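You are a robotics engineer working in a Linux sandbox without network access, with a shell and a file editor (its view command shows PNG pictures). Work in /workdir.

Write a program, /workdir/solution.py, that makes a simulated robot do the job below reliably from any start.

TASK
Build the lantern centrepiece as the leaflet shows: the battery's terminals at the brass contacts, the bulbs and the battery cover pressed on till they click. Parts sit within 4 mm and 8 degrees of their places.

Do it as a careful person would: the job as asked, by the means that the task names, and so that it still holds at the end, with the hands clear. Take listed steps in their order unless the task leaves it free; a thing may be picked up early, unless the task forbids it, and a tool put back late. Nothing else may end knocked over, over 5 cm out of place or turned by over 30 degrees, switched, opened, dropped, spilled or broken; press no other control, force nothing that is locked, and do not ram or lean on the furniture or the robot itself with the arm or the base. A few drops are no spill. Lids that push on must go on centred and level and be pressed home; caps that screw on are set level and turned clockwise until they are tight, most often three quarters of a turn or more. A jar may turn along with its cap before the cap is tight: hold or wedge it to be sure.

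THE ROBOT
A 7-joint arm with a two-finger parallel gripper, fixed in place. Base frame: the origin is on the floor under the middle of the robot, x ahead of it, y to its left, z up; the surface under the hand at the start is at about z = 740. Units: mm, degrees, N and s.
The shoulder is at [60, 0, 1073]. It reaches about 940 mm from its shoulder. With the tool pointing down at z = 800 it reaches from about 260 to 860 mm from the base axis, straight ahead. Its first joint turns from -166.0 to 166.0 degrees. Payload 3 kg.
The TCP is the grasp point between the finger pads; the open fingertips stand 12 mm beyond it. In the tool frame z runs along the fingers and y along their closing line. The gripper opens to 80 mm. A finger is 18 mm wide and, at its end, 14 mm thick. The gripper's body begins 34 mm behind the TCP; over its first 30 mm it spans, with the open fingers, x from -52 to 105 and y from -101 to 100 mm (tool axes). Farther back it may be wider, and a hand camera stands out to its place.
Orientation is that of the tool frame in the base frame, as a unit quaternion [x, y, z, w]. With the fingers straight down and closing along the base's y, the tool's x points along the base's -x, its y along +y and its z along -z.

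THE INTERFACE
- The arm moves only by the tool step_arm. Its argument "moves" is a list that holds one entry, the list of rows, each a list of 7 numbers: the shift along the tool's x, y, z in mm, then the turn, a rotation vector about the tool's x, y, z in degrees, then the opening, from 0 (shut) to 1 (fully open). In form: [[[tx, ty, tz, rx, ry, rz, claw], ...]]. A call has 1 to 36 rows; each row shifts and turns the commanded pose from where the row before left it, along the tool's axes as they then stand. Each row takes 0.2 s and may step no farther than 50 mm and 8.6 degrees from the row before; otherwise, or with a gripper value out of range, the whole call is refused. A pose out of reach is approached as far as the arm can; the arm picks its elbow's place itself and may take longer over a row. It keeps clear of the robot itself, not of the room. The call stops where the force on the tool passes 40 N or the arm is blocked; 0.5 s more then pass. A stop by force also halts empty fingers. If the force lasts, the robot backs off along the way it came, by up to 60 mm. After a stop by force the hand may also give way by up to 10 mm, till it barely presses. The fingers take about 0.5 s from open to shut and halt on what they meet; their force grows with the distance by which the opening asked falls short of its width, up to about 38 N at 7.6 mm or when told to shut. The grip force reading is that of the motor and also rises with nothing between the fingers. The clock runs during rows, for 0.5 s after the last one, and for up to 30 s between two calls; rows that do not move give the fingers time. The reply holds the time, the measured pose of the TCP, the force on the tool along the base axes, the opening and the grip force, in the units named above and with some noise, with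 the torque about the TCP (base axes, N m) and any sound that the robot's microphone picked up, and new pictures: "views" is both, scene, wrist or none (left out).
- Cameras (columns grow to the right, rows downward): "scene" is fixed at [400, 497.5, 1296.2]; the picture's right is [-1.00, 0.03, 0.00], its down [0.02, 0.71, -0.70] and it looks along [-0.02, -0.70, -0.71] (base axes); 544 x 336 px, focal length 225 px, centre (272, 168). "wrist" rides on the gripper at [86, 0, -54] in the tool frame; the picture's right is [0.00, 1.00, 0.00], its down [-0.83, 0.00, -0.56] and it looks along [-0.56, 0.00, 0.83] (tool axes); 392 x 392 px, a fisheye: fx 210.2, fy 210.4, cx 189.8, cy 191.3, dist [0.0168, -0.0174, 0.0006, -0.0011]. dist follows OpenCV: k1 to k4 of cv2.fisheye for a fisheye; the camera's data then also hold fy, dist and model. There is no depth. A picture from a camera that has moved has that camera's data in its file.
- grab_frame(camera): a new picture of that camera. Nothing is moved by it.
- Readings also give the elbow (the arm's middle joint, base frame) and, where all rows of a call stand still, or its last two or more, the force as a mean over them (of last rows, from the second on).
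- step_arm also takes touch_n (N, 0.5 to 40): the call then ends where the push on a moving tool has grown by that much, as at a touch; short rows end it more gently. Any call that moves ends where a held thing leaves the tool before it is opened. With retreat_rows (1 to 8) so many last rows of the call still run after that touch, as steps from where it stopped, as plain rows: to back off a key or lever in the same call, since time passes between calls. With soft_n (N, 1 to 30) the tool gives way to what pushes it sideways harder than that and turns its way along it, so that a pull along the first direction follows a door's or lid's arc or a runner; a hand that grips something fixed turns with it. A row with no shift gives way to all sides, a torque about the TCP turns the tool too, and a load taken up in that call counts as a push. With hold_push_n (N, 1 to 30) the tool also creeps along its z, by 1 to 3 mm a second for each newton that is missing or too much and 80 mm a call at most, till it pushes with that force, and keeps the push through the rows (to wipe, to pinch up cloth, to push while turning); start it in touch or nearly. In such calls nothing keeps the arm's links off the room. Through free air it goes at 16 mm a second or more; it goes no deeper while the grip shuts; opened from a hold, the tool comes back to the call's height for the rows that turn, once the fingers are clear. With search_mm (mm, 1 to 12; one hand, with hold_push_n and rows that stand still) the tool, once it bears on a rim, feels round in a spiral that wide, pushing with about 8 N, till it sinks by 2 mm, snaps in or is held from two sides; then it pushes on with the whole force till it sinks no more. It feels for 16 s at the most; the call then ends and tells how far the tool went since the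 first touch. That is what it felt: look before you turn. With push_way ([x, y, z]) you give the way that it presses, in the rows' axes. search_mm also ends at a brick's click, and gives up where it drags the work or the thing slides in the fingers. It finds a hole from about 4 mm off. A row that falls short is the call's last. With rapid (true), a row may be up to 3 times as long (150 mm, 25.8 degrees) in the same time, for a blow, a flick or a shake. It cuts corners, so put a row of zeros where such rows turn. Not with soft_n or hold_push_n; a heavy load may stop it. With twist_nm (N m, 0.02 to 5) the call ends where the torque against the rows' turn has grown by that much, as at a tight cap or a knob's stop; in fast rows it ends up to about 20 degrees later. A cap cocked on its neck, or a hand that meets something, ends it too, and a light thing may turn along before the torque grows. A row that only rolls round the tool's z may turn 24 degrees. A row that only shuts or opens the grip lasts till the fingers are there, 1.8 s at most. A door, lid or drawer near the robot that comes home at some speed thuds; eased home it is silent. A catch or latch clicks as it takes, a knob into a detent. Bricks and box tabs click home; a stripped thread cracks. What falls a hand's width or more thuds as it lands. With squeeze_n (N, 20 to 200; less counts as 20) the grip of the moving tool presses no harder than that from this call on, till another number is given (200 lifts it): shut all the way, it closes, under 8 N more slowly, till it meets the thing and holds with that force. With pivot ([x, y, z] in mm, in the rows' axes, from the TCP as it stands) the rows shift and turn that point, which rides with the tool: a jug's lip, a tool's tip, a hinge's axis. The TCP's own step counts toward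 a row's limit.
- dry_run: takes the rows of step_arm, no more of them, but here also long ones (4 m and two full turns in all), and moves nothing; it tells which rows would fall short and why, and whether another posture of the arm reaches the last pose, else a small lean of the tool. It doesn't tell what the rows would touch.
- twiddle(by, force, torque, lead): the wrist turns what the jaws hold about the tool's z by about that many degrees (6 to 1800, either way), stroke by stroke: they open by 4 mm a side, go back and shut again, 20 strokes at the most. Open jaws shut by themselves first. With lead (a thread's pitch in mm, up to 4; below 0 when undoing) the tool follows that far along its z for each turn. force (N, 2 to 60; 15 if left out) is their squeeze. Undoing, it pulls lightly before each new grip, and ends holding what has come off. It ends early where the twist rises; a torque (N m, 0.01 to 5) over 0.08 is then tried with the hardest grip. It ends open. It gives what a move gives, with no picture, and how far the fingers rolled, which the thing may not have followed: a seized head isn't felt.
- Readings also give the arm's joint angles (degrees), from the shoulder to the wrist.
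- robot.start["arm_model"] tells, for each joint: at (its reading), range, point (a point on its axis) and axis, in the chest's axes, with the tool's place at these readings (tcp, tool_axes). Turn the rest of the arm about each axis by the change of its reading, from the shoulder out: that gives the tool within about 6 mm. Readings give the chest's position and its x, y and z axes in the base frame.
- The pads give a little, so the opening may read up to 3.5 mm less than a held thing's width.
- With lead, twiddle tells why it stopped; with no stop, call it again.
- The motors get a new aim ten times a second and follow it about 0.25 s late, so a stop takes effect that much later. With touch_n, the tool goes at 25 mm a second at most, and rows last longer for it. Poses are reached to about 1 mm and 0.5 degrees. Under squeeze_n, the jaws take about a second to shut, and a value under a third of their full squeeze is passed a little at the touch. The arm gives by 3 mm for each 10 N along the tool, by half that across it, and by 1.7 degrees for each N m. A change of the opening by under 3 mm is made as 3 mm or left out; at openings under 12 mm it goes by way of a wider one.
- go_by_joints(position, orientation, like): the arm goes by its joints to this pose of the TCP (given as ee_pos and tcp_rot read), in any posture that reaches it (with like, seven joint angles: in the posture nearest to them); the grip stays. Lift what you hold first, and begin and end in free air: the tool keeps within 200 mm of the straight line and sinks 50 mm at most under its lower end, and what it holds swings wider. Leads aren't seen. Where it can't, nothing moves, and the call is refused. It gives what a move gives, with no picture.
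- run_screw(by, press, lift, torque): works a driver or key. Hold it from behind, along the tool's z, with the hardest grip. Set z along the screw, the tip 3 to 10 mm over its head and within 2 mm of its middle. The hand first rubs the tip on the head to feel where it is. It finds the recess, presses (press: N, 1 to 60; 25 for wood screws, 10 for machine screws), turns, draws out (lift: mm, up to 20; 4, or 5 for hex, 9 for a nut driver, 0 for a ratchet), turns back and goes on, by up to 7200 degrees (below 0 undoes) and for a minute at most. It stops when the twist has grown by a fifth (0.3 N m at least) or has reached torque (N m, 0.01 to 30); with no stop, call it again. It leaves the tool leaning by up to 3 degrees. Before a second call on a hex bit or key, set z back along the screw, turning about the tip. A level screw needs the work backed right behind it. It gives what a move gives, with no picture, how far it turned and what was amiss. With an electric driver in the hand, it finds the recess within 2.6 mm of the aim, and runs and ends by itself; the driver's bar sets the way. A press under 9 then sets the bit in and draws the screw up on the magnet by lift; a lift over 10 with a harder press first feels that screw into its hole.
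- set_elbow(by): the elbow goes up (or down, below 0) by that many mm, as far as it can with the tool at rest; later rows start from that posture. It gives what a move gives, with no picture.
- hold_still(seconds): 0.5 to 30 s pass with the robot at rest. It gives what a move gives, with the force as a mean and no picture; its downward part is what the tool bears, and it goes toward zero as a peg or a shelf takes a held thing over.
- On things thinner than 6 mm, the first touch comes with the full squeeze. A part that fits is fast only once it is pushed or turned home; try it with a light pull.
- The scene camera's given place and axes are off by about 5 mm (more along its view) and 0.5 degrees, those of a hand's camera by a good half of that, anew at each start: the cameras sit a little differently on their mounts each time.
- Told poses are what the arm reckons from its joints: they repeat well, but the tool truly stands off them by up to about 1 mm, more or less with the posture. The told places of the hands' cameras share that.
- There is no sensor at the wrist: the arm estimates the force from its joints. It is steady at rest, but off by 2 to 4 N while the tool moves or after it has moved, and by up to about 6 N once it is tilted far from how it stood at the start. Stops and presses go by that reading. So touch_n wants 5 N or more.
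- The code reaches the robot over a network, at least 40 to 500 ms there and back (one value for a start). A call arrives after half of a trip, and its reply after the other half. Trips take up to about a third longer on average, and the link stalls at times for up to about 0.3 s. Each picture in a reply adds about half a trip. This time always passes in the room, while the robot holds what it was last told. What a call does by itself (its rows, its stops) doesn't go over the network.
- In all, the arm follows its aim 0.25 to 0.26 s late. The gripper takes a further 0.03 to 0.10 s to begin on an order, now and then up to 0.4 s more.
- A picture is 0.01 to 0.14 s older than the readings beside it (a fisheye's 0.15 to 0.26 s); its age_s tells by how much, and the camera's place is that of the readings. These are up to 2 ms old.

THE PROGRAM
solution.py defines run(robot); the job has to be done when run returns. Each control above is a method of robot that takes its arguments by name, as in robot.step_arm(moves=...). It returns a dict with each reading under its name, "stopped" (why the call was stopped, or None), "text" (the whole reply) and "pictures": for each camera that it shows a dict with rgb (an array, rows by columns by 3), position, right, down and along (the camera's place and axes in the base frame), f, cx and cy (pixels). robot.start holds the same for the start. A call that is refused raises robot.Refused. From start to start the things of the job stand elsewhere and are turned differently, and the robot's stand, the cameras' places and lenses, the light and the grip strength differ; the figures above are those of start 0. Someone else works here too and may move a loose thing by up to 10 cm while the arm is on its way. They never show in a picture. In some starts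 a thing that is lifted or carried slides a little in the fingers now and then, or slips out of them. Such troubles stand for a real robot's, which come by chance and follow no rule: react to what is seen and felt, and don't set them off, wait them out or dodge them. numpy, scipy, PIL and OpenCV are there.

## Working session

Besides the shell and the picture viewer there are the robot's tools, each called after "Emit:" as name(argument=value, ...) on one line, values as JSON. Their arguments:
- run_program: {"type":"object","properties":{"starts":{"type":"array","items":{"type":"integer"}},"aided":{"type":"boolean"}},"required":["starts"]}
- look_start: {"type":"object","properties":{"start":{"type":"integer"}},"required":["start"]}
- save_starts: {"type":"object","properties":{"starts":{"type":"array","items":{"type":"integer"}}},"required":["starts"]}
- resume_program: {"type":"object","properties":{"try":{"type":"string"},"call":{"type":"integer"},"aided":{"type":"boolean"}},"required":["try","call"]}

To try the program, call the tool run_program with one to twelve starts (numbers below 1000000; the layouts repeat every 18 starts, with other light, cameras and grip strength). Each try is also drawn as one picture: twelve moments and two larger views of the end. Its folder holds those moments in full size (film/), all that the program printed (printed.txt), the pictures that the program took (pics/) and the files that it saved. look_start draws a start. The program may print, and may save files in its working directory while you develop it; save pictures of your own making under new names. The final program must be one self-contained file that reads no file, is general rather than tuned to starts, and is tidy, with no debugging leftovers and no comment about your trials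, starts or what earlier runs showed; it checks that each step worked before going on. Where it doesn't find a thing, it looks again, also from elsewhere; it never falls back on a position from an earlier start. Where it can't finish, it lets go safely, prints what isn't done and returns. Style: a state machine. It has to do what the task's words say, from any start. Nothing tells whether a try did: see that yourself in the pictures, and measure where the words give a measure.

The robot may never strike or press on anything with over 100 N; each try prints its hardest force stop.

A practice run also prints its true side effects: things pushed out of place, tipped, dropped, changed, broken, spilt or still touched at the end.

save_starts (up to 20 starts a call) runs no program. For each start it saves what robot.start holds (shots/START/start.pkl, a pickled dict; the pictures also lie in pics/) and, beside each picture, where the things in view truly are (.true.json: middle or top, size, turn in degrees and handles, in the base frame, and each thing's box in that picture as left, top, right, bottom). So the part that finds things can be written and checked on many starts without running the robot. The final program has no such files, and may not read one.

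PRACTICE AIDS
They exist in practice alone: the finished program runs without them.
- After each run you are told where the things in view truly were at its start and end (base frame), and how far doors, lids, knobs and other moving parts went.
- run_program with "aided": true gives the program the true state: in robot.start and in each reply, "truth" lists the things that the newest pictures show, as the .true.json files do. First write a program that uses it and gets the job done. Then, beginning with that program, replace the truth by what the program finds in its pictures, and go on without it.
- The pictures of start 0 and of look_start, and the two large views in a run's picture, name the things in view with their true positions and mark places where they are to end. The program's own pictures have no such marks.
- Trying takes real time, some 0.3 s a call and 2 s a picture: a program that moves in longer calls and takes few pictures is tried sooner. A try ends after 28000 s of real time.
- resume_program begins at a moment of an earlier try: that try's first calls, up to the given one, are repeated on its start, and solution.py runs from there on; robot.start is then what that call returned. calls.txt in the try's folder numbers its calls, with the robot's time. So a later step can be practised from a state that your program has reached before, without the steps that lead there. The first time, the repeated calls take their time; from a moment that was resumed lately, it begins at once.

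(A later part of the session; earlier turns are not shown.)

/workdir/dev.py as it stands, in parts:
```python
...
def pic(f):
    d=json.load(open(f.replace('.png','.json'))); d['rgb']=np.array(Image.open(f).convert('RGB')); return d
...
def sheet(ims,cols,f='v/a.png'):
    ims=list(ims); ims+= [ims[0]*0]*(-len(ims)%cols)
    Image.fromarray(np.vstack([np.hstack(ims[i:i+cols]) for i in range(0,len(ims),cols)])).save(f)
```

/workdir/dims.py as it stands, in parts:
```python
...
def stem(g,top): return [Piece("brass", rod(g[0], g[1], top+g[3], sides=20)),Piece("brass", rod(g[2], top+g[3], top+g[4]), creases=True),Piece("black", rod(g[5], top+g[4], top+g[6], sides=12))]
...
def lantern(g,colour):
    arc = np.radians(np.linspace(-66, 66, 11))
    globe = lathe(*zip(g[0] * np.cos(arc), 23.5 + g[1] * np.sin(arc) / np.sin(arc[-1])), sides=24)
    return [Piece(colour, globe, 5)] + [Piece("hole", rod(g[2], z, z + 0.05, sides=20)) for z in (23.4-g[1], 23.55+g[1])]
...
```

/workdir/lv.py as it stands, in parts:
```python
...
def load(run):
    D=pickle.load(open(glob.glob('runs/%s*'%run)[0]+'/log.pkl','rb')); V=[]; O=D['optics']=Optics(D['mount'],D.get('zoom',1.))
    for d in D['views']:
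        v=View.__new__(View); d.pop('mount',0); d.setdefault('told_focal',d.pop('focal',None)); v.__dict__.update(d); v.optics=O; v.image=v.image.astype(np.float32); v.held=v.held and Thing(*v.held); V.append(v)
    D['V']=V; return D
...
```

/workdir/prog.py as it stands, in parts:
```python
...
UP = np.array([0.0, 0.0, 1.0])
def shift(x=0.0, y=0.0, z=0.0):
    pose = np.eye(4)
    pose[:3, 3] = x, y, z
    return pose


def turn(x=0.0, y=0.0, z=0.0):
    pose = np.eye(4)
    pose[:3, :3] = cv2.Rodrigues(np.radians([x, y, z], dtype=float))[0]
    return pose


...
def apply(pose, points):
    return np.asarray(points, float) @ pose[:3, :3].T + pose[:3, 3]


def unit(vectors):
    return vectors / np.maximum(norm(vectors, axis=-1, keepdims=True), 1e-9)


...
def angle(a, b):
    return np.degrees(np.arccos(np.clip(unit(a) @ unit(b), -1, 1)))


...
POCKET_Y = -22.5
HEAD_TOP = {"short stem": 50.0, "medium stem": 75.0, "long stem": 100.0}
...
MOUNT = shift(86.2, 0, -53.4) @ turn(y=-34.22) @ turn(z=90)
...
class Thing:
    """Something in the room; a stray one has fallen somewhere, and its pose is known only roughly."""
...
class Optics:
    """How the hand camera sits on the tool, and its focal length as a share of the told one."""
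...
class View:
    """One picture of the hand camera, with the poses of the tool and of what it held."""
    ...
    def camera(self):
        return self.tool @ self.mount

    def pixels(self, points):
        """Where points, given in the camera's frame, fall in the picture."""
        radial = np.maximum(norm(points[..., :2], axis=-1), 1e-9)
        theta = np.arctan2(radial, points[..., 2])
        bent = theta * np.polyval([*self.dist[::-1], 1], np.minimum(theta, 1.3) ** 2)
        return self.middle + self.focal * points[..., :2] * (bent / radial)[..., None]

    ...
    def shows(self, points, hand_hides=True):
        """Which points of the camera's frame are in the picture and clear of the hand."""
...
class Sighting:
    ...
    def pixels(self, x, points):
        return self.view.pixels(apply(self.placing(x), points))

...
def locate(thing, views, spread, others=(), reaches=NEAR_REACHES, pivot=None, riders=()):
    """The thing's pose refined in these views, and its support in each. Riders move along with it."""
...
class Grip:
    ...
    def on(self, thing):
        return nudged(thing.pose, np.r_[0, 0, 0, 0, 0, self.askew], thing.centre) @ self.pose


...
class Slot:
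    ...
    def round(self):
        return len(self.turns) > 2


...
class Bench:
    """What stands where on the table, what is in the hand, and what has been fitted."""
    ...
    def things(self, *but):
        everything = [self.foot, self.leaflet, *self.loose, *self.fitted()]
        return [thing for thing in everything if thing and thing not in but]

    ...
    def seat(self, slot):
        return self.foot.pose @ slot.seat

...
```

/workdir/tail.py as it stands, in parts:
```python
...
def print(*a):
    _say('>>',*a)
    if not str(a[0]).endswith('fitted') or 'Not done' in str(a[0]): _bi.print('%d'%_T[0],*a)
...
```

View /workdir/runs/036_start225/film.png

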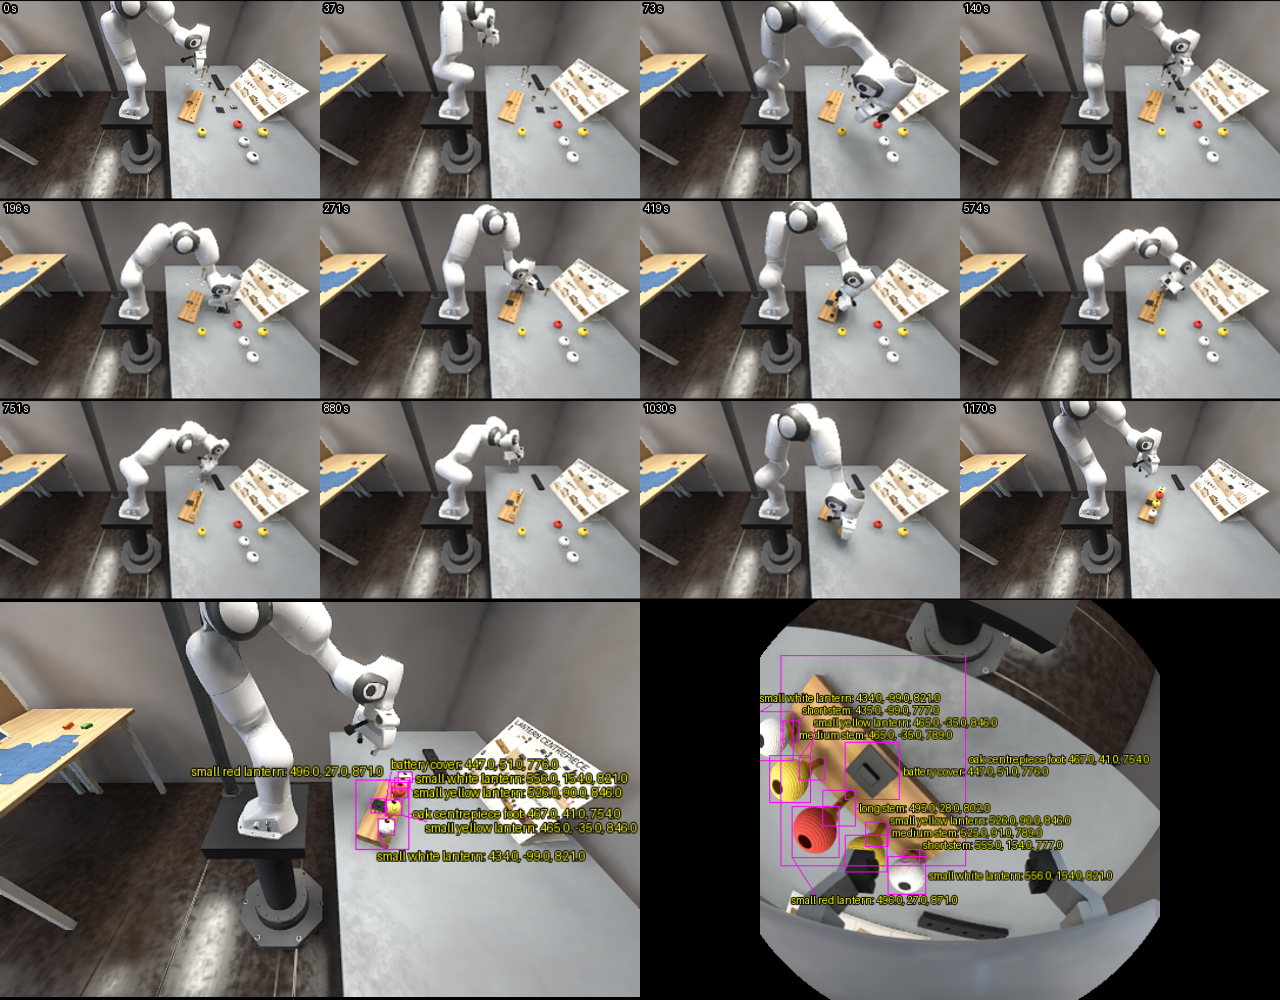

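```bash
cd /workdir && export OMP_NUM_THREADS=1 OPENBLAS_NUM_THREADS=1 && cat runs/036_start224/pics/006_wrist.json; echo; cat dev.py | head -40; cat > t70.py <<'EOF'
"""Top views of the pocket (foot frame: +x to the right) in the last picture that shows the battery before the cover goes on."""
from dev import *
import json
FEET=eval(sys.argv[2]); pre=sys.argv[1]; ims=[]
for s,(x,y,yaw) in FEET.items():
    F=shift(x,y,740)@turn(z=yaw); best_=None
    for f in sorted(glob.glob('runs/%s_start%d/pics/*_wrist.png'%(pre,s)))[:70]:
        J=json.load(open(f[:-3]+'json')); J=J.get('camera',J); J['rgb']=cv2.imread(f)[...,::-1]
        v=View(J,60,Optics(MOUNT))
        g=np.mgrid[45:-45:-.3,-60:60:.3]; P=np.stack([g[1],g[0]+POCKET_Y,np.full(g[0].shape,24.)],-1)
        C=apply(inv(v.camera)@F,P); d=norm(C[150,200])
        if d>260 or not v.shows(C[150:151,200],False)[0]: continue
        px=v.pixels(C).astype(np.float32); im=cv2.remap(v.image,px[...,0],px[...,1],cv2.INTER_CUBIC).clip(0,255)
        c=im[115:185,130:270]; r,gg,b=c.transpose(2,0,1); navy=((b>r*1.25)&(b<170)).mean(); yel=((r>1.6*b)&(gg>.75*r)).mean()
        if navy>.3 and yel>.05 and (best_ is None or d<best_[0]) and v.tool[2,3]>800: best_=(d,im,f)
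    im=np.ascontiguousarray(best_[1].astype(np.uint8)) if best_ else np.zeros((300,400,3),np.uint8)
    cv2.putText(im,'%d %s'%(s,best_[2][-13:-10] if best_ else ''),(4,18),0,.6,(255,0,255),2); ims.append(im)
sheet(ims,4)
EOF
python t70.py 036 "{224:(531,134,3),225:(467,41,-115),226:(613,98,-91),227:(517,85,-95),228:(591,67,-88),229:(480,195,105),230:(401,-226,14),231:(495,81,-172),232:(501,199,-74),233:(589,122,-87),234:(552,-107,22),235:(597,66,-92)}"
```

```text
{"position": [162.2, -381.2, 1067.0], "right": [0.9654, 0.2609, 0.0007], "down": [0.2377, -0.8811, 0.409], "along": [0.1073, -0.3946, -0.9126], "f": 210.2, "cx": 189.8, "cy": 191.3, "fy": 210.4, "dist": [0.0168, -0.0174, 0.0006, -0.0011], "model": "fisheye", "age_s": 0.182}
import glob,json,sys,time,pickle
import numpy as np, cv2
from PIL import Image
from prog import *
import prog
np.set_printoptions(suppress=True,precision=2,linewidth=220)
def pic(f):
    d=json.load(open(f.replace('.png','.json'))); d['rgb']=np.array(Image.open(f).convert('RGB')); return d
def rundir(s): return glob.glob('runs/00[89]_start%d'%s)[0]
def survey(s,mount=MOUNT): return [View(pic(f),80,Optics(mount)) for f in sorted(glob.glob(rundir(s)+'/pics/*wrist.png'))]
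NAME={'oak centrepiece foot':'foot','block battery':'battery','battery cover':'cover','lantern bulb':'bulb','stem holder':'holder'}
def thing(t):
    k=NAME.get(t['name'],t['name'].replace('small ','')); c=np.array(t['centre'])
    if k=='bulb' and t['tilt']>45: return Thing(k,shift(c[0],c[1],748)@turn(z=t['yaw'])@turn(y=90)@shift(z=-14.5))
    if k=='leaflet': return Thing(k,shift(c[0],c[1],740)@turn(z=t['yaw'])@shift(y=-95))
    return Thing(k,shift(c[0],c[1],740)@turn(z=t['yaw']))
def truth(s): return [thing(t) for t in json.load(open(rundir(s)+'/data.json'))['truth']]
def draw(view,sightings,x=None,size=400,gamma=.7,box=None):
    uv=np.vstack([view.pixels(apply(s.placing(x),s.points)) for s in sightings])
    if len(uv)==0: return np.zeros((size,size,3),np.uint8)
    m=(uv.min(0)+uv.max(0))/2; h=max(25,np.abs(uv-m).max()*1.15)
    if box: m,h=np.array(box[:2]),box[2]
    k=size/2/h
    im=cv2.warpAffine(view.image,np.array([[k,0,size/2-k*m[0]],[0,k,size/2-k*m[1]]]),(size,size),flags=cv2.INTER_CUBIC)
    im=(255*(im.clip(0,255)/255.)**gamma).astype(np.uint8)
    for s in sightings:
        p=view.pixels(apply(s.placing(x),s.points)); e=np.full(len(p),9.); e[s.clear]=abs(s.errors(x))
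        for q,ee in zip((p-m)*k+size/2,e): cv2.circle(im,tuple(np.round(q).astype(int)),1,(0,255,0) if ee<.8 else (255,0,0) if ee<9 else (0,80,255),-1)
    return im
def show(t,view,others=(),**k):
    b=inv(view.camera); s=Sighting(view,t.shape,lambda x:b@t.pose,others); s.measure(None,1.5); return draw(view,[s],**k)
def sheet(ims,cols,f='v/a.png'):
    ims=list(ims); ims+= [ims[0]*0]*(-len(ims)%cols)
    Image.fromarray(np.vstack([np.hstack(ims[i:i+cols]) for i in range(0,len(ims),cols)])).save(f)
```

View /workdir/v/a.png

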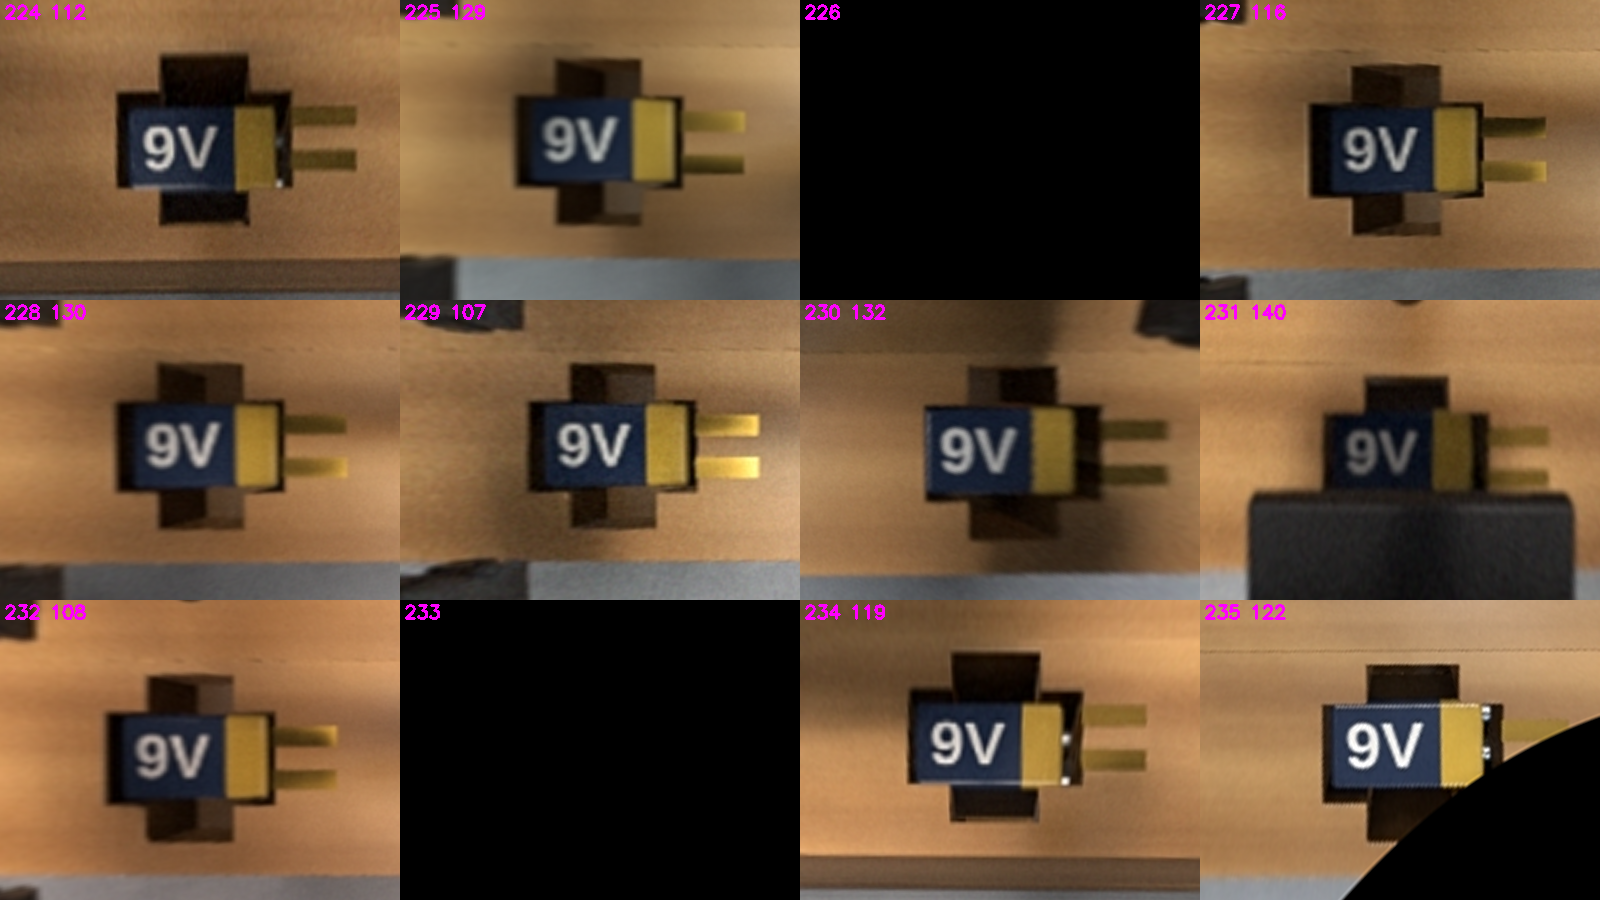

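```bash
cd /workdir && export OMP_NUM_THREADS=1 OPENBLAS_NUM_THREADS=1 && sed -e 's/navy>.3 and yel>.05/navy>.1/; s/b>r\*1.25/b>r*1.05/' t70.py > t70b.py && python t70b.py 036 "{226:(613,98,-91),233:(589,122,-87)}" && cp v/a.png v/b.png && cat > t71.py <<'EOF'
"""Every bulb's measured height over its seat, and the picture of the row before the first lantern."""
from dev import *
FEET=eval(sys.argv[2]); pre=sys.argv[1]; ims=[]
for s,(x,y,yaw) in FEET.items():
    B=Bench(); B.foot=Thing('foot',shift(x,y,740)@turn(z=yaw))
    for sl in B.slots[1:12]: sl.part=Thing(sl.kind,B.seat(sl))
    bulbs=[sl.part for sl in B.slots[7:12]]; best_=None
    for f in sorted(glob.glob('runs/%s_start%d/pics/*_wrist.png'%(pre,s)))[70:]:
        v=View(pic(f),50,Optics(MOUNT)); C=apply(inv(v.camera),[b.centre for b in bulbs])
        if not v.shows(C).all() or norm(C,axis=1).max()>420: continue
        sh=[locate(b,[v],(3,3,3,0,0,0),B.things(b),(5,3,2))[1][0] for b in bulbs]
        sc=min(sh)+.3*np.mean(sh)
        if best_ is None or sc>best_[0]: best_=(sc,v,f,v.pixels(C))
    sc,v,f,uv=best_; m=(uv.min(0)+uv.max(0))/2; h=np.abs(uv-m).max()+30; k=200/h
    im=cv2.warpAffine(v.image,np.array([[k,0,200-k*m[0]],[0,k,200-k*m[1]]]),(400,400),flags=cv2.INTER_CUBIC).clip(0,255).astype(np.uint8)
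    cv2.putText(im,'%d %s'%(s,f[-13:-10]),(4,18),0,.6,(255,0,255),2); ims.append(im)
sheet(ims,4)
EOF
python t71.py 036 "{224:(531,134,3),225:(467,41,-115),226:(613,98,-91),227:(517,85,-95),228:(591,67,-88),229:(480,195,105),230:(401,-226,14),231:(495,81,-172),232:(501,199,-74),233:(589,122,-87),234:(552,-107,22),235:(597,66,-92)}"
```

```text
(no output)
```

View /workdir/v/b.png

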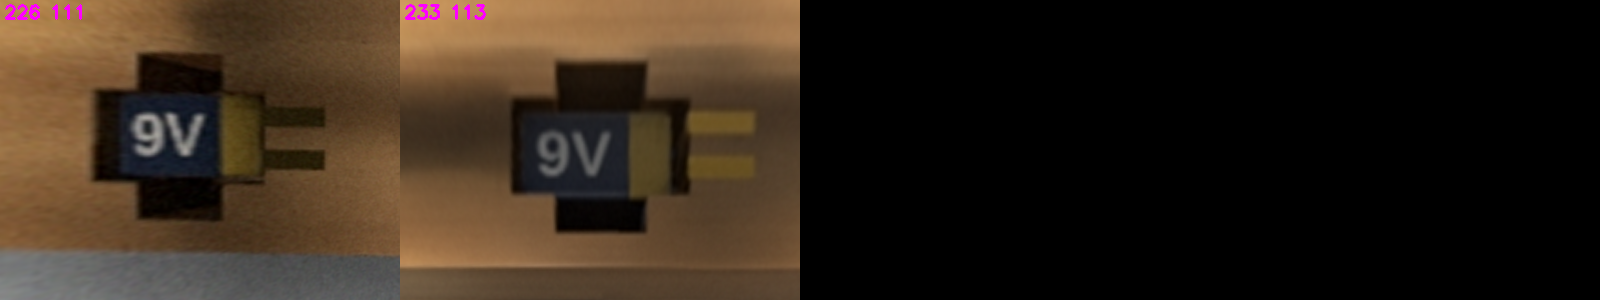

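View /workdir/v/a.png

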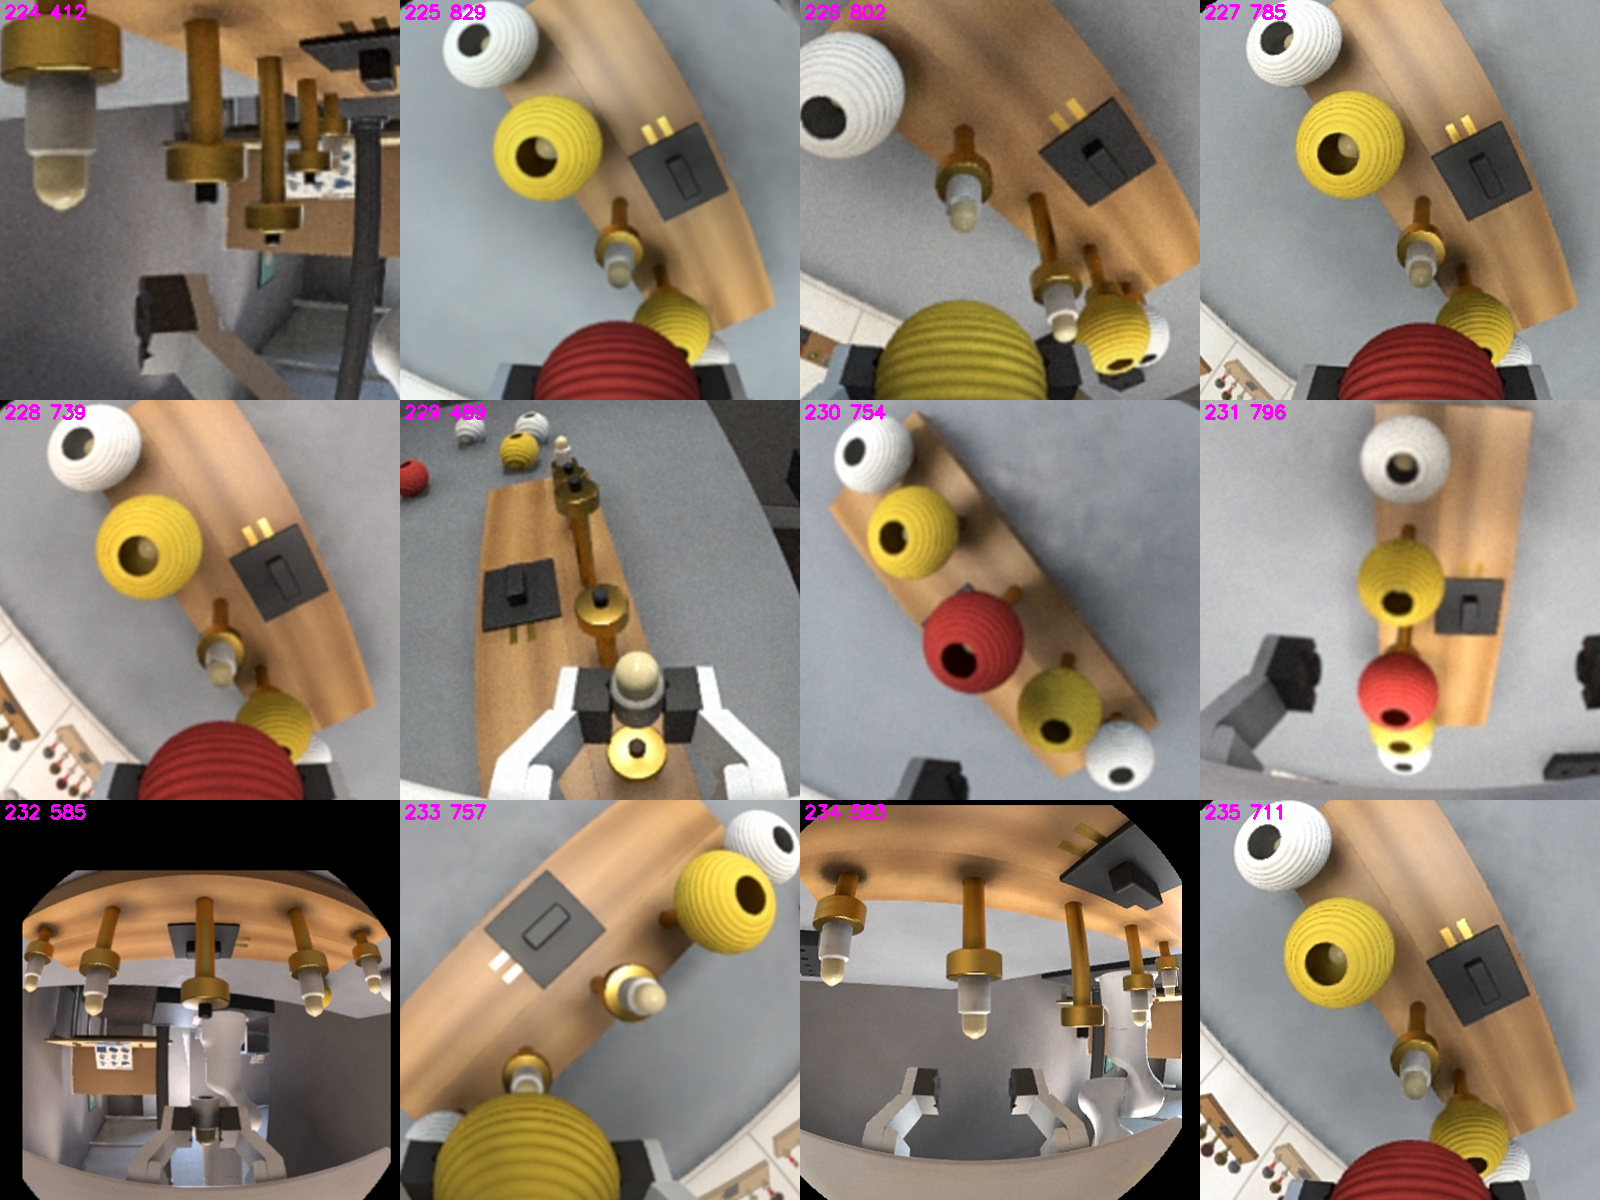

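```bash
cd /workdir && export OMP_NUM_THREADS=1 OPENBLAS_NUM_THREADS=1 && cat > t72.py <<'EOF'
"""For each bulb: the best close side view of it on its stem, upright, and its gap over the stem's head."""
from dev import *
FEET=eval(sys.argv[2]); pre=sys.argv[1]; ims=[]
for s,(x,y,yaw) in FEET.items():
    B=Bench(); B.foot=Thing('foot',shift(x,y,740)@turn(z=yaw))
    for sl in B.slots[1:12]: sl.part=Thing(sl.kind,B.seat(sl))
    V=[(f,View(pic(f),50,Optics(MOUNT))) for f in sorted(glob.glob('runs/%s_start%d/pics/*_wrist.png'%(pre,s)))[60:]]
    gaps=[]
    for sl in B.slots[7:12]:
        b,st=sl.part,sl.stem.part; best_=None
        for f,v in V:
            C=apply(inv(v.camera),[b.centre]); d=norm(C)
            if d>230 or not v.shows(C).all(): continue
            p,sh=locate(b,[v],(3,3,3,0,0,0),(),(6,4,2.5,1.5),riders=[st])
            sb=locate(Thing('bulb',p),[v],(.1,.1,.1,0,0,0),(),(1.5,))[1][0]
            sc=min(sh[0],sb)-d/1500
            if best_ is None or sc>best_[0]: best_=(sc,v,f,p)
        sc,v,f,p=best_; mv=p@inv(b.pose)
        pb=locate(Thing('bulb',p),[v],(0,0,3,0,0,0))[0]; ps=locate(Thing(st.kind,mv@st.pose),[v],(0,0,3,0,0,0),[Thing('bulb',pb)])[0]
        gaps.append(pb[2,3]-ps[2,3]-HEAD_TOP[st.kind])
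        c=p[:3,3]+[0,0,8]; w=unit(c-v.camera[:3,3]); r=unit(np.cross(w,UP)); u=np.cross(r,w)
        g=np.mgrid[30:-30:-.375,-24:24:.375]; px=v.pixels(apply(inv(v.camera),c+g[0][...,None]*u+g[1][...,None]*r)).astype(np.float32)
        im=cv2.remap(v.image,px[...,0],px[...,1],cv2.INTER_CUBIC).clip(0,255).astype(np.uint8); cv2.putText(im,str(s),(2,12),0,.45,(255,0,255),1); ims.append(im)
    print(s,np.round(gaps,1))
sheet(ims,10)
EOF
python t72.py 036 "{224:(531,134,3),225:(467,41,-115),226:(613,98,-91),227:(517,85,-95),228:(591,67,-88),229:(480,195,105),230:(401,-226,14),231:(495,81,-172),232:(501,199,-74),233:(589,122,-87),234:(552,-107,22),235:(597,66,-92)}"
```

```text
224 [-0.1 -0.1  0.1 -0.6 -0.3]
225 [-0.2  0.1 -0.8 -0.2 -0.3]
226 [-0.1 -0.4 -0.6 -0.8 -1.3]
227 [-0.4 -0.3 -0.  -0.4 -0.4]
228 [-0.4 -0.1 -0.7 -0.2 -0.5]
229 [-0.3 -0.2 -0.6 -0.7 -0.5]
230 [-0.3  0.   0.1 -1.3  0.4]
231 [-0.7 -0.9 -0.1 -0.2 -1.2]
232 [-0.5 -0.6 -0.1 -0.3 -0.5]
233 [-0.2  0.2  0.2 -0.1 -0.3]
234 [ 0.2 -0.1 -0.2 -0.1 -0.5]
235 [ 0.2 -0.2  0.4 -0.   0.8]
```

View /workdir/v/a.png

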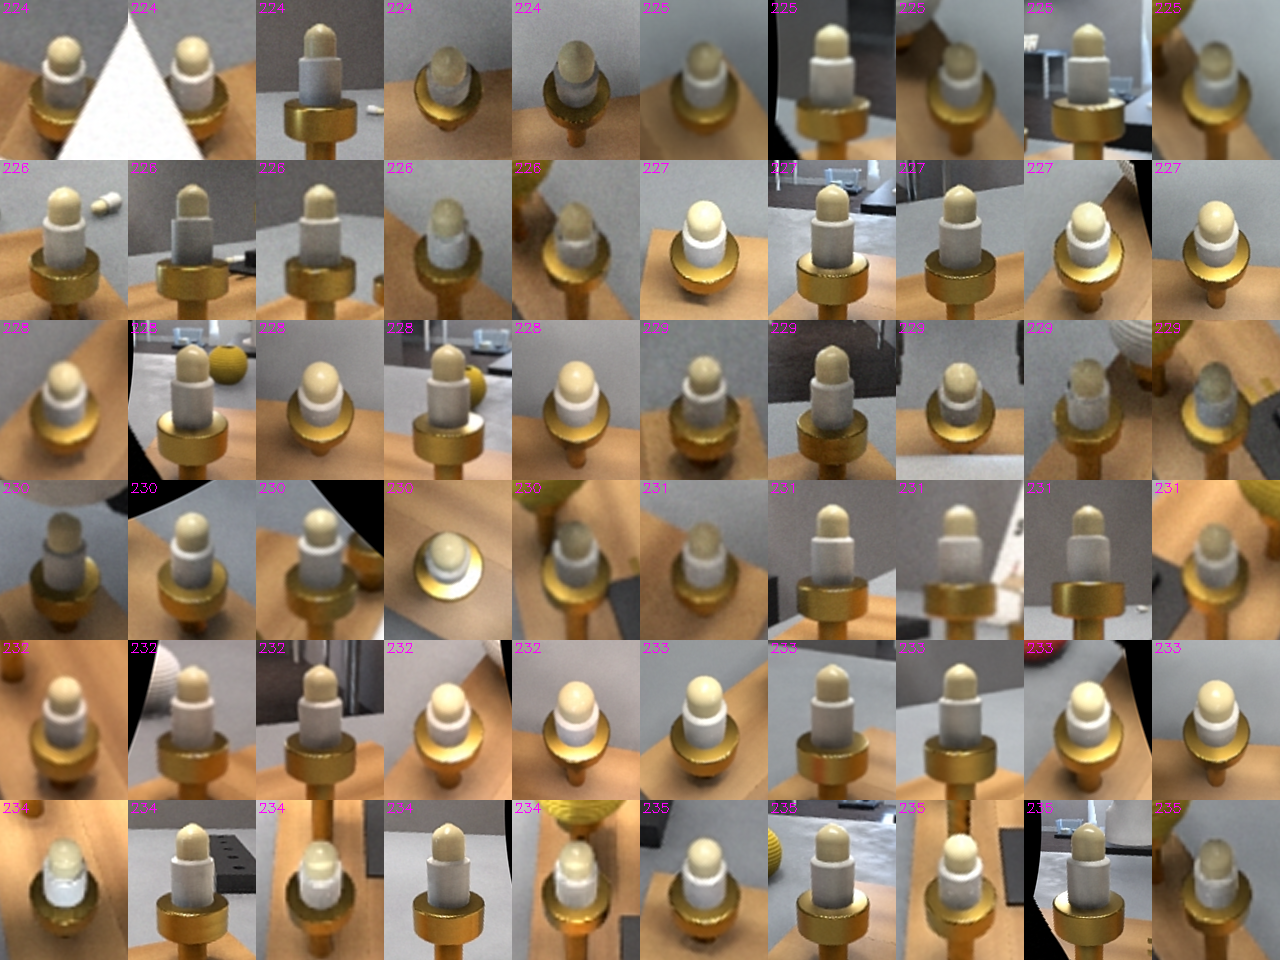

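```bash
cd /workdir && export OMP_NUM_THREADS=1 OPENBLAS_NUM_THREADS=1 && python - <<'EOF'
from dev import *
fs=sorted(glob.glob('runs/036_start225/pics/*_wrist.png'))
F=shift(467,41,740)@turn(z=-115)
for f in fs:
    n=int(f[-13:-10])
    if 380<n<560:
        v=View(pic(f),50,Optics(MOUNT)); p=apply(inv(F),v.tool[:3,3]); print(n,p.round(1),'tilt',round(angle(v.tool[:3,2],-UP)))
EOF
```

```text
387 [-148.9   40.1   92.9] tilt 54
394 [-146.6   38.4   93. ] tilt 53
401 [-146.1   40.3   92.8] tilt 53
408 [-148.3   38.8   92.6] tilt 53
416 [-149.7   42.    92.3] tilt 53
423 [-144.7   36.8   93.5] tilt 53
430 [-147.    42.1   93.3] tilt 53
438 [-144.7   39.1   92.8] tilt 53
445 [-149.2   38.9   92.5] tilt 53
452 [-147.4   37.    92.5] tilt 53
456 [-66.4 189.8 103.3] tilt 40
466 [-66.8 189.6 128.3] tilt 40
469 [-71.1 188.3  54.3] tilt 40
477 [-71.8 189.5 128.1] tilt 40
481 [-142.1   41.   126.7] tilt 53
484 [-143.5   41.    93.9] tilt 53
491 [-143.    42.    93.7] tilt 52
498 [-143.9   42.8   94. ] tilt 53
514 [-142.    39.8  114.6] tilt 53
519 [-301.4   24.2  128.3] tilt 40
522 [-300.1   26.    54.1] tilt 40
530 [-299.5   25.4  128.2] tilt 40
535 [149.2  34.2 125.7] tilt 53
538 [149.3  33.3  91.7] tilt 53
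551 [150.1  32.9 112.5] tilt 54
558 [-380.6  -27.6  128.5] tilt 31
```

```bash
cd /workdir && export OMP_NUM_THREADS=1 OPENBLAS_NUM_THREADS=1 && ls runs/036_start225/pics | grep "^3[5-9].*png"; python - <<'EOF'
from dev import *
ims=[]
fs=[f for f in sorted(glob.glob('runs/036_start225/pics/*_wrist.png')) if 355<int(f[-13:-10])<500]
for f in fs:
    im=np.array(Image.open(f).convert('RGB'))[170:370,90:290]; im=cv2.resize(im,(260,260),interpolation=cv2.INTER_CUBIC); cv2.putText(im,f[-13:-10],(4,16),0,.55,(255,0,255),2); ims.append(im)
sheet(ims,6)
EOF
```

```text
354_wrist.png
357_wrist.png
366_wrist.png
369_wrist.png
372_wrist.png
379_wrist.png
387_wrist.png
394_wrist.png
```

View /workdir/v/a.png

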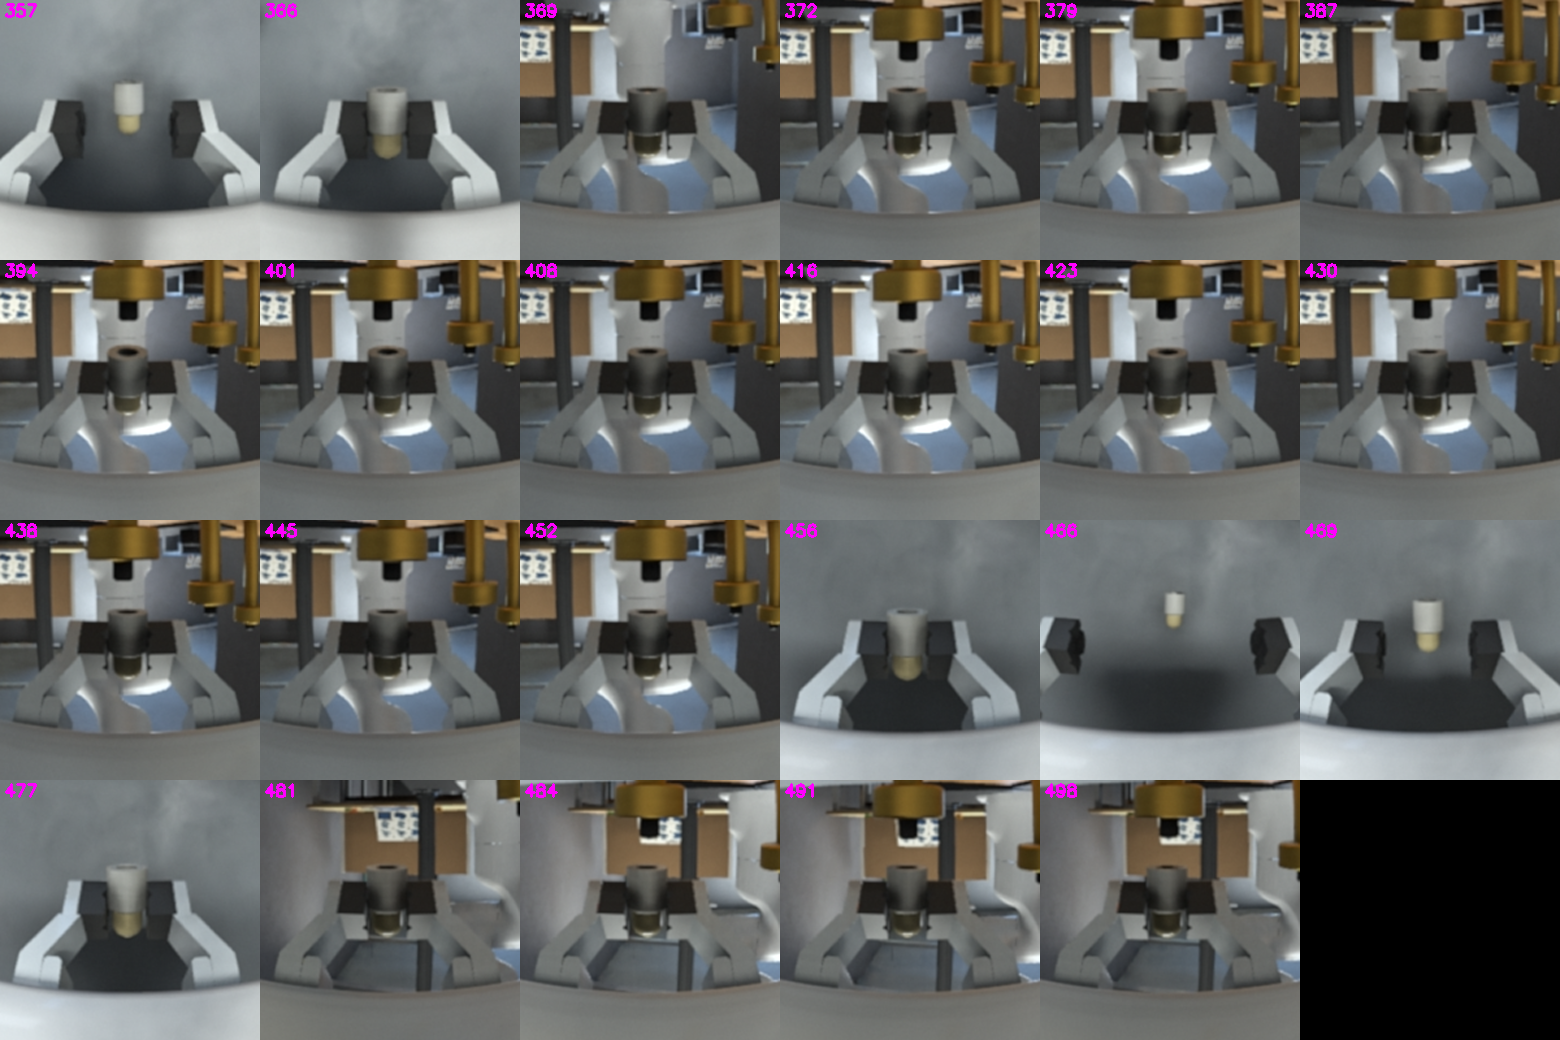

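```bash
cd /workdir && cat off.py mkres2.py t55.py; sed -n 345,400p runs/036_start225/calls.txt; cat tail.py
```

```text
"""rebuilds a clean run's views offline"""
from dev import *
import os
class Run:
    def __init__(s,run,foot):
        s.dir='runs/'+run; s.nums=sorted(int(os.path.basename(f).split('_')[0]) for f in glob.glob(s.dir+'/pics/*_wrist.png'))[1:]
        s.calls=[(int(l.split()[0]),float(l.split()[1])) for l in open(s.dir+'/calls.txt') if 'grab_frame' in l]
        s.optics=Optics(MOUNT); s.foot=Thing('foot',shift(foot[0],foot[1],740)@turn(z=foot[2]))
    def view(s,n,gap=80,held=None): return View(pic(s.dir+'/pics/%03d_wrist.png'%n),gap,s.optics,held)
    def call(s,n): return s.calls[s.nums.index(n)]
    def cal(s):
        # the four close views after the sweep
        V=[s.view(n) for n in s.nums[:26]]; k=next(i for i,v in enumerate(V) if v.tool[2,3]<740+200)
        m,z,p,sh=calibrate(s.foot,V[k:k+4]); s.optics.mount,s.optics.zoom,s.foot.pose=m,z,p; s.table=p[2,3]
        s.white=table_colour(V[:7]); s.first=V[:k+4]; print('cal',s.nums[k:k+4],sh,p[:3,3],z); return s
    def over(s,n,gap=80): return Overview(s.view(n,gap),s.white,s.table,s.foot)
from t55 import *
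def write(b,s,first='State.CHOOSE',extra=''):
    B=b.bench; S=pickle.load(open(f'shots/{s%18}/start.pkl','rb')); S={k:S[k] for k in('arm_model','chest position','chest axes')}
    P=lambda x:(x.kind,x.pose.tolist())
    st=dict(start=S,mount=b.optics.mount.tolist(),zoom=float(b.optics.zoom),table=float(B.table),white=B.white.tolist(),ground=B.ground.points[B.ground.vertices].tolist(),foot=P(B.foot),leaflet=P(B.leaflet),loose=[P(x) for x in B.loose],slots=[q.part and P(q.part) for q in B.slots])
    open('resume.py','w').write('\n_ST=%r\n'%st+'''
_init=Builder.__init__
def _i(self,robot):
    robot.start.update(_ST['start']); _init(self,robot); B=self.bench; T=lambda w:Thing(w[0],np.array(w[1]))
    self.optics=Optics(np.array(_ST['mount']),_ST['zoom']); B.table=_ST['table']; B.white=np.array(_ST['white']); B.ground=ConvexHull(np.array(_ST['ground']))
    B.foot,B.leaflet,B.loose=T(_ST['foot']),T(_ST['leaflet']),[T(w) for w in _ST['loose']]; self.arm.opening=self.arm.gap/80
    for q,w in zip(B.slots,_ST['slots']): q.part=w and T(w); q.clicked=bool(w)
    self.slot=B.next_slot(); %s
Builder.__init__=_i
Builder.survey=lambda self:%s
'''%(extra,first))
if __name__=='__main__':
    R=Run('030_start208',(613,98,-91)).cal(); b,B=builder(R,208); B.ground=ConvexHull(cloud(B.things())[:,:2])
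    print([(t.kind,t.centre.round()) for t in B.things()])
    B.loose=[t for t in B.loose if t.kind not in('battery','cover','short stem','medium stem')]; fill(B,range(5))
    write(b,208,'State.SEARCH','self.suspect_spot=self.arm.pose[:3,3]; self.surveys=1')
from off import *
class Rb: pass
def builder(R,s):
    r=Rb(); r.start=pickle.load(open(f'shots/{s%18}/start.pkl','rb')); b=Builder(r); B=b.bench; B.foot,B.table,B.white=R.foot,R.table,R.white; b.optics=R.optics
    O=[B.overview(v) for v in R.first[:-4]]; B.leaflet=find_leaflet(O); B.take_stock(R.first); return b,B
def fill(B,ks):
    for k in ks: B.slots[k].part=Thing(B.slots[k].kind,B.seat(B.slots[k]))
if __name__=='__main__':
    R=Run('030_start208',(613,98,-91)).cal(); b,B=builder(R,208)
    B.loose=[t for t in B.loose if t.kind not in('battery','cover','short stem','medium stem')]; fill(B,range(5))
    print([(t.kind,t.centre.round()) for t in B.things()]); print(B.missing_parts())
    V=[R.view(n,46) for n in (287,290,293)]; B.take_stock(V); print(B.missing_parts())
    st=[t for t in B.loose if t.kind=='medium stem']; print([(t.centre,t.pose[:3,2]) for t in st])
    if not st:
        V+=[R.view(n,46) for n in R.nums if 293<n<=337]; B.take_stock(V); print(B.missing_parts())
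        st=[t for t in B.loose if t.kind=='medium stem']; print([(t.centre,t.pose[:3,2]) for t in st])
    if st:
        W=b.planner.ways_to_take(st[0]); print(len(W),[(round(p.cost),) for p in W]); print(b.planner.plan(B.slots[5],st))
    pickle.dump((b.bench,),open('v/s208.pkl','wb'))
345 520.1 s grab_frame
346 521.6 s step_arm
347 522.6 s step_arm
348 523.6 s step_arm
349 525.5 s step_arm
350 526.7 s step_arm
351 528.0 s hold_still
352 528.3 s grab_frame
353 529.8 s step_arm
354 530.8 s step_arm
355 531.8 s step_arm
356 533.4 s step_arm
357 534.4 s step_arm
358 535.7 s hold_still
359 536.1 s grab_frame
360 537.5 s step_arm
361 538.5 s step_arm
362 539.5 s step_arm
363 541.2 s step_arm
364 542.2 s step_arm
365 543.5 s hold_still
366 543.8 s grab_frame
367 545.3 s step_arm
368 546.3 s step_arm
369 547.4 s step_arm
370 549.1 s step_arm
371 550.3 s step_arm
372 551.6 s hold_still
373 552.0 s grab_frame
374 553.6 s step_arm
375 554.7 s step_arm
376 555.7 s step_arm
377 557.5 s step_arm
378 558.7 s step_arm
379 560.0 s hold_still
380 560.4 s grab_frame
381 562.0 s step_arm
382 563.1 s step_arm
383 564.1 s step_arm
384 565.7 s step_arm
385 567.2 s step_arm
386 568.5 s hold_still
387 568.9 s grab_frame
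388 570.3 s step_arm
389 571.4 s step_arm
390 572.4 s step_arm
391 574.0 s step_arm
392 575.3 s step_arm
393 576.6 s hold_still
394 576.9 s grab_frame
395 578.5 s step_arm
396 579.6 s step_arm
397 580.6 s step_arm
398 582.6 s step_arm
399 583.8 s step_arm
400 585.1 s hold_still


# ======== development logging ========
import pickle as _pk, time as _tm, traceback as _tb, builtins as _bi
_LOG=[]; _TXT=[]; _T=[0.0]; _N=[0]; _B=[None]
def _say(*a): _TXT.append('%6.1f '%_T[0]+' '.join(str(x) for x in a))
def _f(v,n=1): return '['+' '.join('%.*f'%(n,x) for x in np.ravel(v))+']'
def print(*a):
    _say('>>',*a)
    if not str(a[0]).endswith('fitted') or 'Not done' in str(a[0]): _bi.print('%d'%_T[0],*a)
_read=Arm.read
def _r(self,reply):
    _read(self,reply); _T[0]=reply['time_s']; _N[0]+=1
    h=[l for l in reply.get('text','').splitlines() if l.startswith('heard') or 'reach' in l]
    if self.stopped or h: _say('   !',self.stopped,h,_f(self.pose[:3,3]),'F',_f(self.force),'gap',self.gap)
    _LOG.append(('arm',_T[0],self.pose.copy(),self.force.copy(),self.gap,self.joints.copy(),self.stopped))
Arm.read=_r
_TR=[None]
def _pic(self):
    self.read(self.robot.hold_still(seconds=0.5)); r=self.robot.grab_frame(camera="wrist"); _TR[0]=r.get('truth')
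    return r["pictures"]["wrist"]
Arm.picture=_pic
_vi=View.__init__; _V=[]
def _v(self,*a,**k):
    _vi(self,*a,**k); self.idx=len(_V); _V.append(self); self.t=_T[0]; self.truth=_TR[0]
View.__init__=_v
_loc=locate
def locate(thing,views,spread,others=(),*a,**k):
    pose,s=_loc(thing,views,spread,others,*a,**k)
    import sys; who=sys._getframe(1).f_code.co_name
    if who not in('trust','borne_out') and not (who=='found_again' and s[0]>.5 and sys._getframe(2).f_code.co_name!='approach'):
        _say('   loc',who,thing.kind,[v.idx for v in views],_f(difference(thing.pose,pose),2),'sup',_f(s,2))
        _LOG.append(('loc',_T[0],who,thing.kind,thing.pose.copy(),pose,[v.idx for v in views],s,[(o.kind,o.pose.copy()) for o in others]))
    return pose,s
_lih=locate_in_hand
def locate_in_hand(held,view,*a,**k):
    pose,s=_lih(held,view,*a,**k); views=[view]
    import sys
    if sys._getframe(1).f_code.co_name!='measure_hold': return pose,s
    _say('   hold',held.kind,[v.idx for v in views],_f(difference(held.pose,pose),2),'sup %.2f'%s,'gap',views[-1].gap)
    _LOG.append(('hold',_T[0],held.kind,held.pose.copy(),pose,[v.idx for v in views],s))
    return pose,s
_sih=sagged_in_hand
def sagged_in_hand(held,view,share):
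    pose=_sih(held,view,share)
    if pose is not None: _say('   sag',held.kind,view.idx,_f(difference(held.pose,pose),1),'sup %.2f'%_lih(Thing(held.kind,pose),view)[1])
    return pose
def _wrap(name):
    f=getattr(Builder,name)
    def g(self):
        _say(name.upper(),'call',_N[0],self.slot.kind if self.slot else ''); c=_tm.process_time(); r=f(self)
        if name=='choose' and r is State.APPROACH:
            p=self.plan; _say('   plan',p.part.kind,_f(p.part.centre,0),'cost %.0f'%p.cost,'tilt %.0f'%(angle(p.stance.tool[:3,2],-UP)*np.sign(p.stance.tool[2,0])),'aside' if p.aside else '')
        if name in('calibrate','search','track_down'):
            _say('   map',' '.join('%s%s'%(t.kind,_f(t.centre,0)) for t in self.bench.things()),'missing',dict(self.bench.unaccounted()))
        _LOG.append(('state',_T[0],name,[(t.kind,t.pose.copy()) for t in self.bench.things()],self.bench.held and (self.bench.held.kind,self.bench.held.pose.copy())))
        if _tm.process_time()-c>3: _say('   cpu %.0f'%(_tm.process_time()-c))
        return r
    setattr(Builder,name,g)
for _s in State:
    if _s is not State.DONE: _wrap(_s.name.lower())
def run(robot):
    b=Builder(robot)
    try: b.run()
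    except Exception:
        _say(_tb.format_exc()); _bi.print(_tb.format_exc()[-700:])
    finally:
        open('log.txt','w').write('\n'.join(_TXT)+'\n')
        _pk.dump(dict(log=_LOG,mount=b.optics.mount,zoom=b.optics.zoom,table=b.bench.table,white=b.bench.white,views=[dict(v.__dict__,optics=None,image=v.image.astype(np.uint8),held=v.held and (v.held.kind,v.held.pose)) for v in _V]),open('log.pkl','wb'))

_fs=find_stray
def find_stray(kind,spot,O,known,foot):
    x=_fs(kind,spot,O,known,foot)
    tr=[(t['centre'],t['tilt']) for t in (O[0].view.truth or [] if O else []) if norm(np.array(t['centre'])-spot)<40]
    _say('   stray',kind,_f(spot,0),[o.view.idx for o in O],x and (_f(x.centre),'tilt %.0f'%angle(x.pose[:3,2],UP),'score %.2f'%borne_out(x,O,known,(1,)*6)[1]),'truth',tr)
    return x
```

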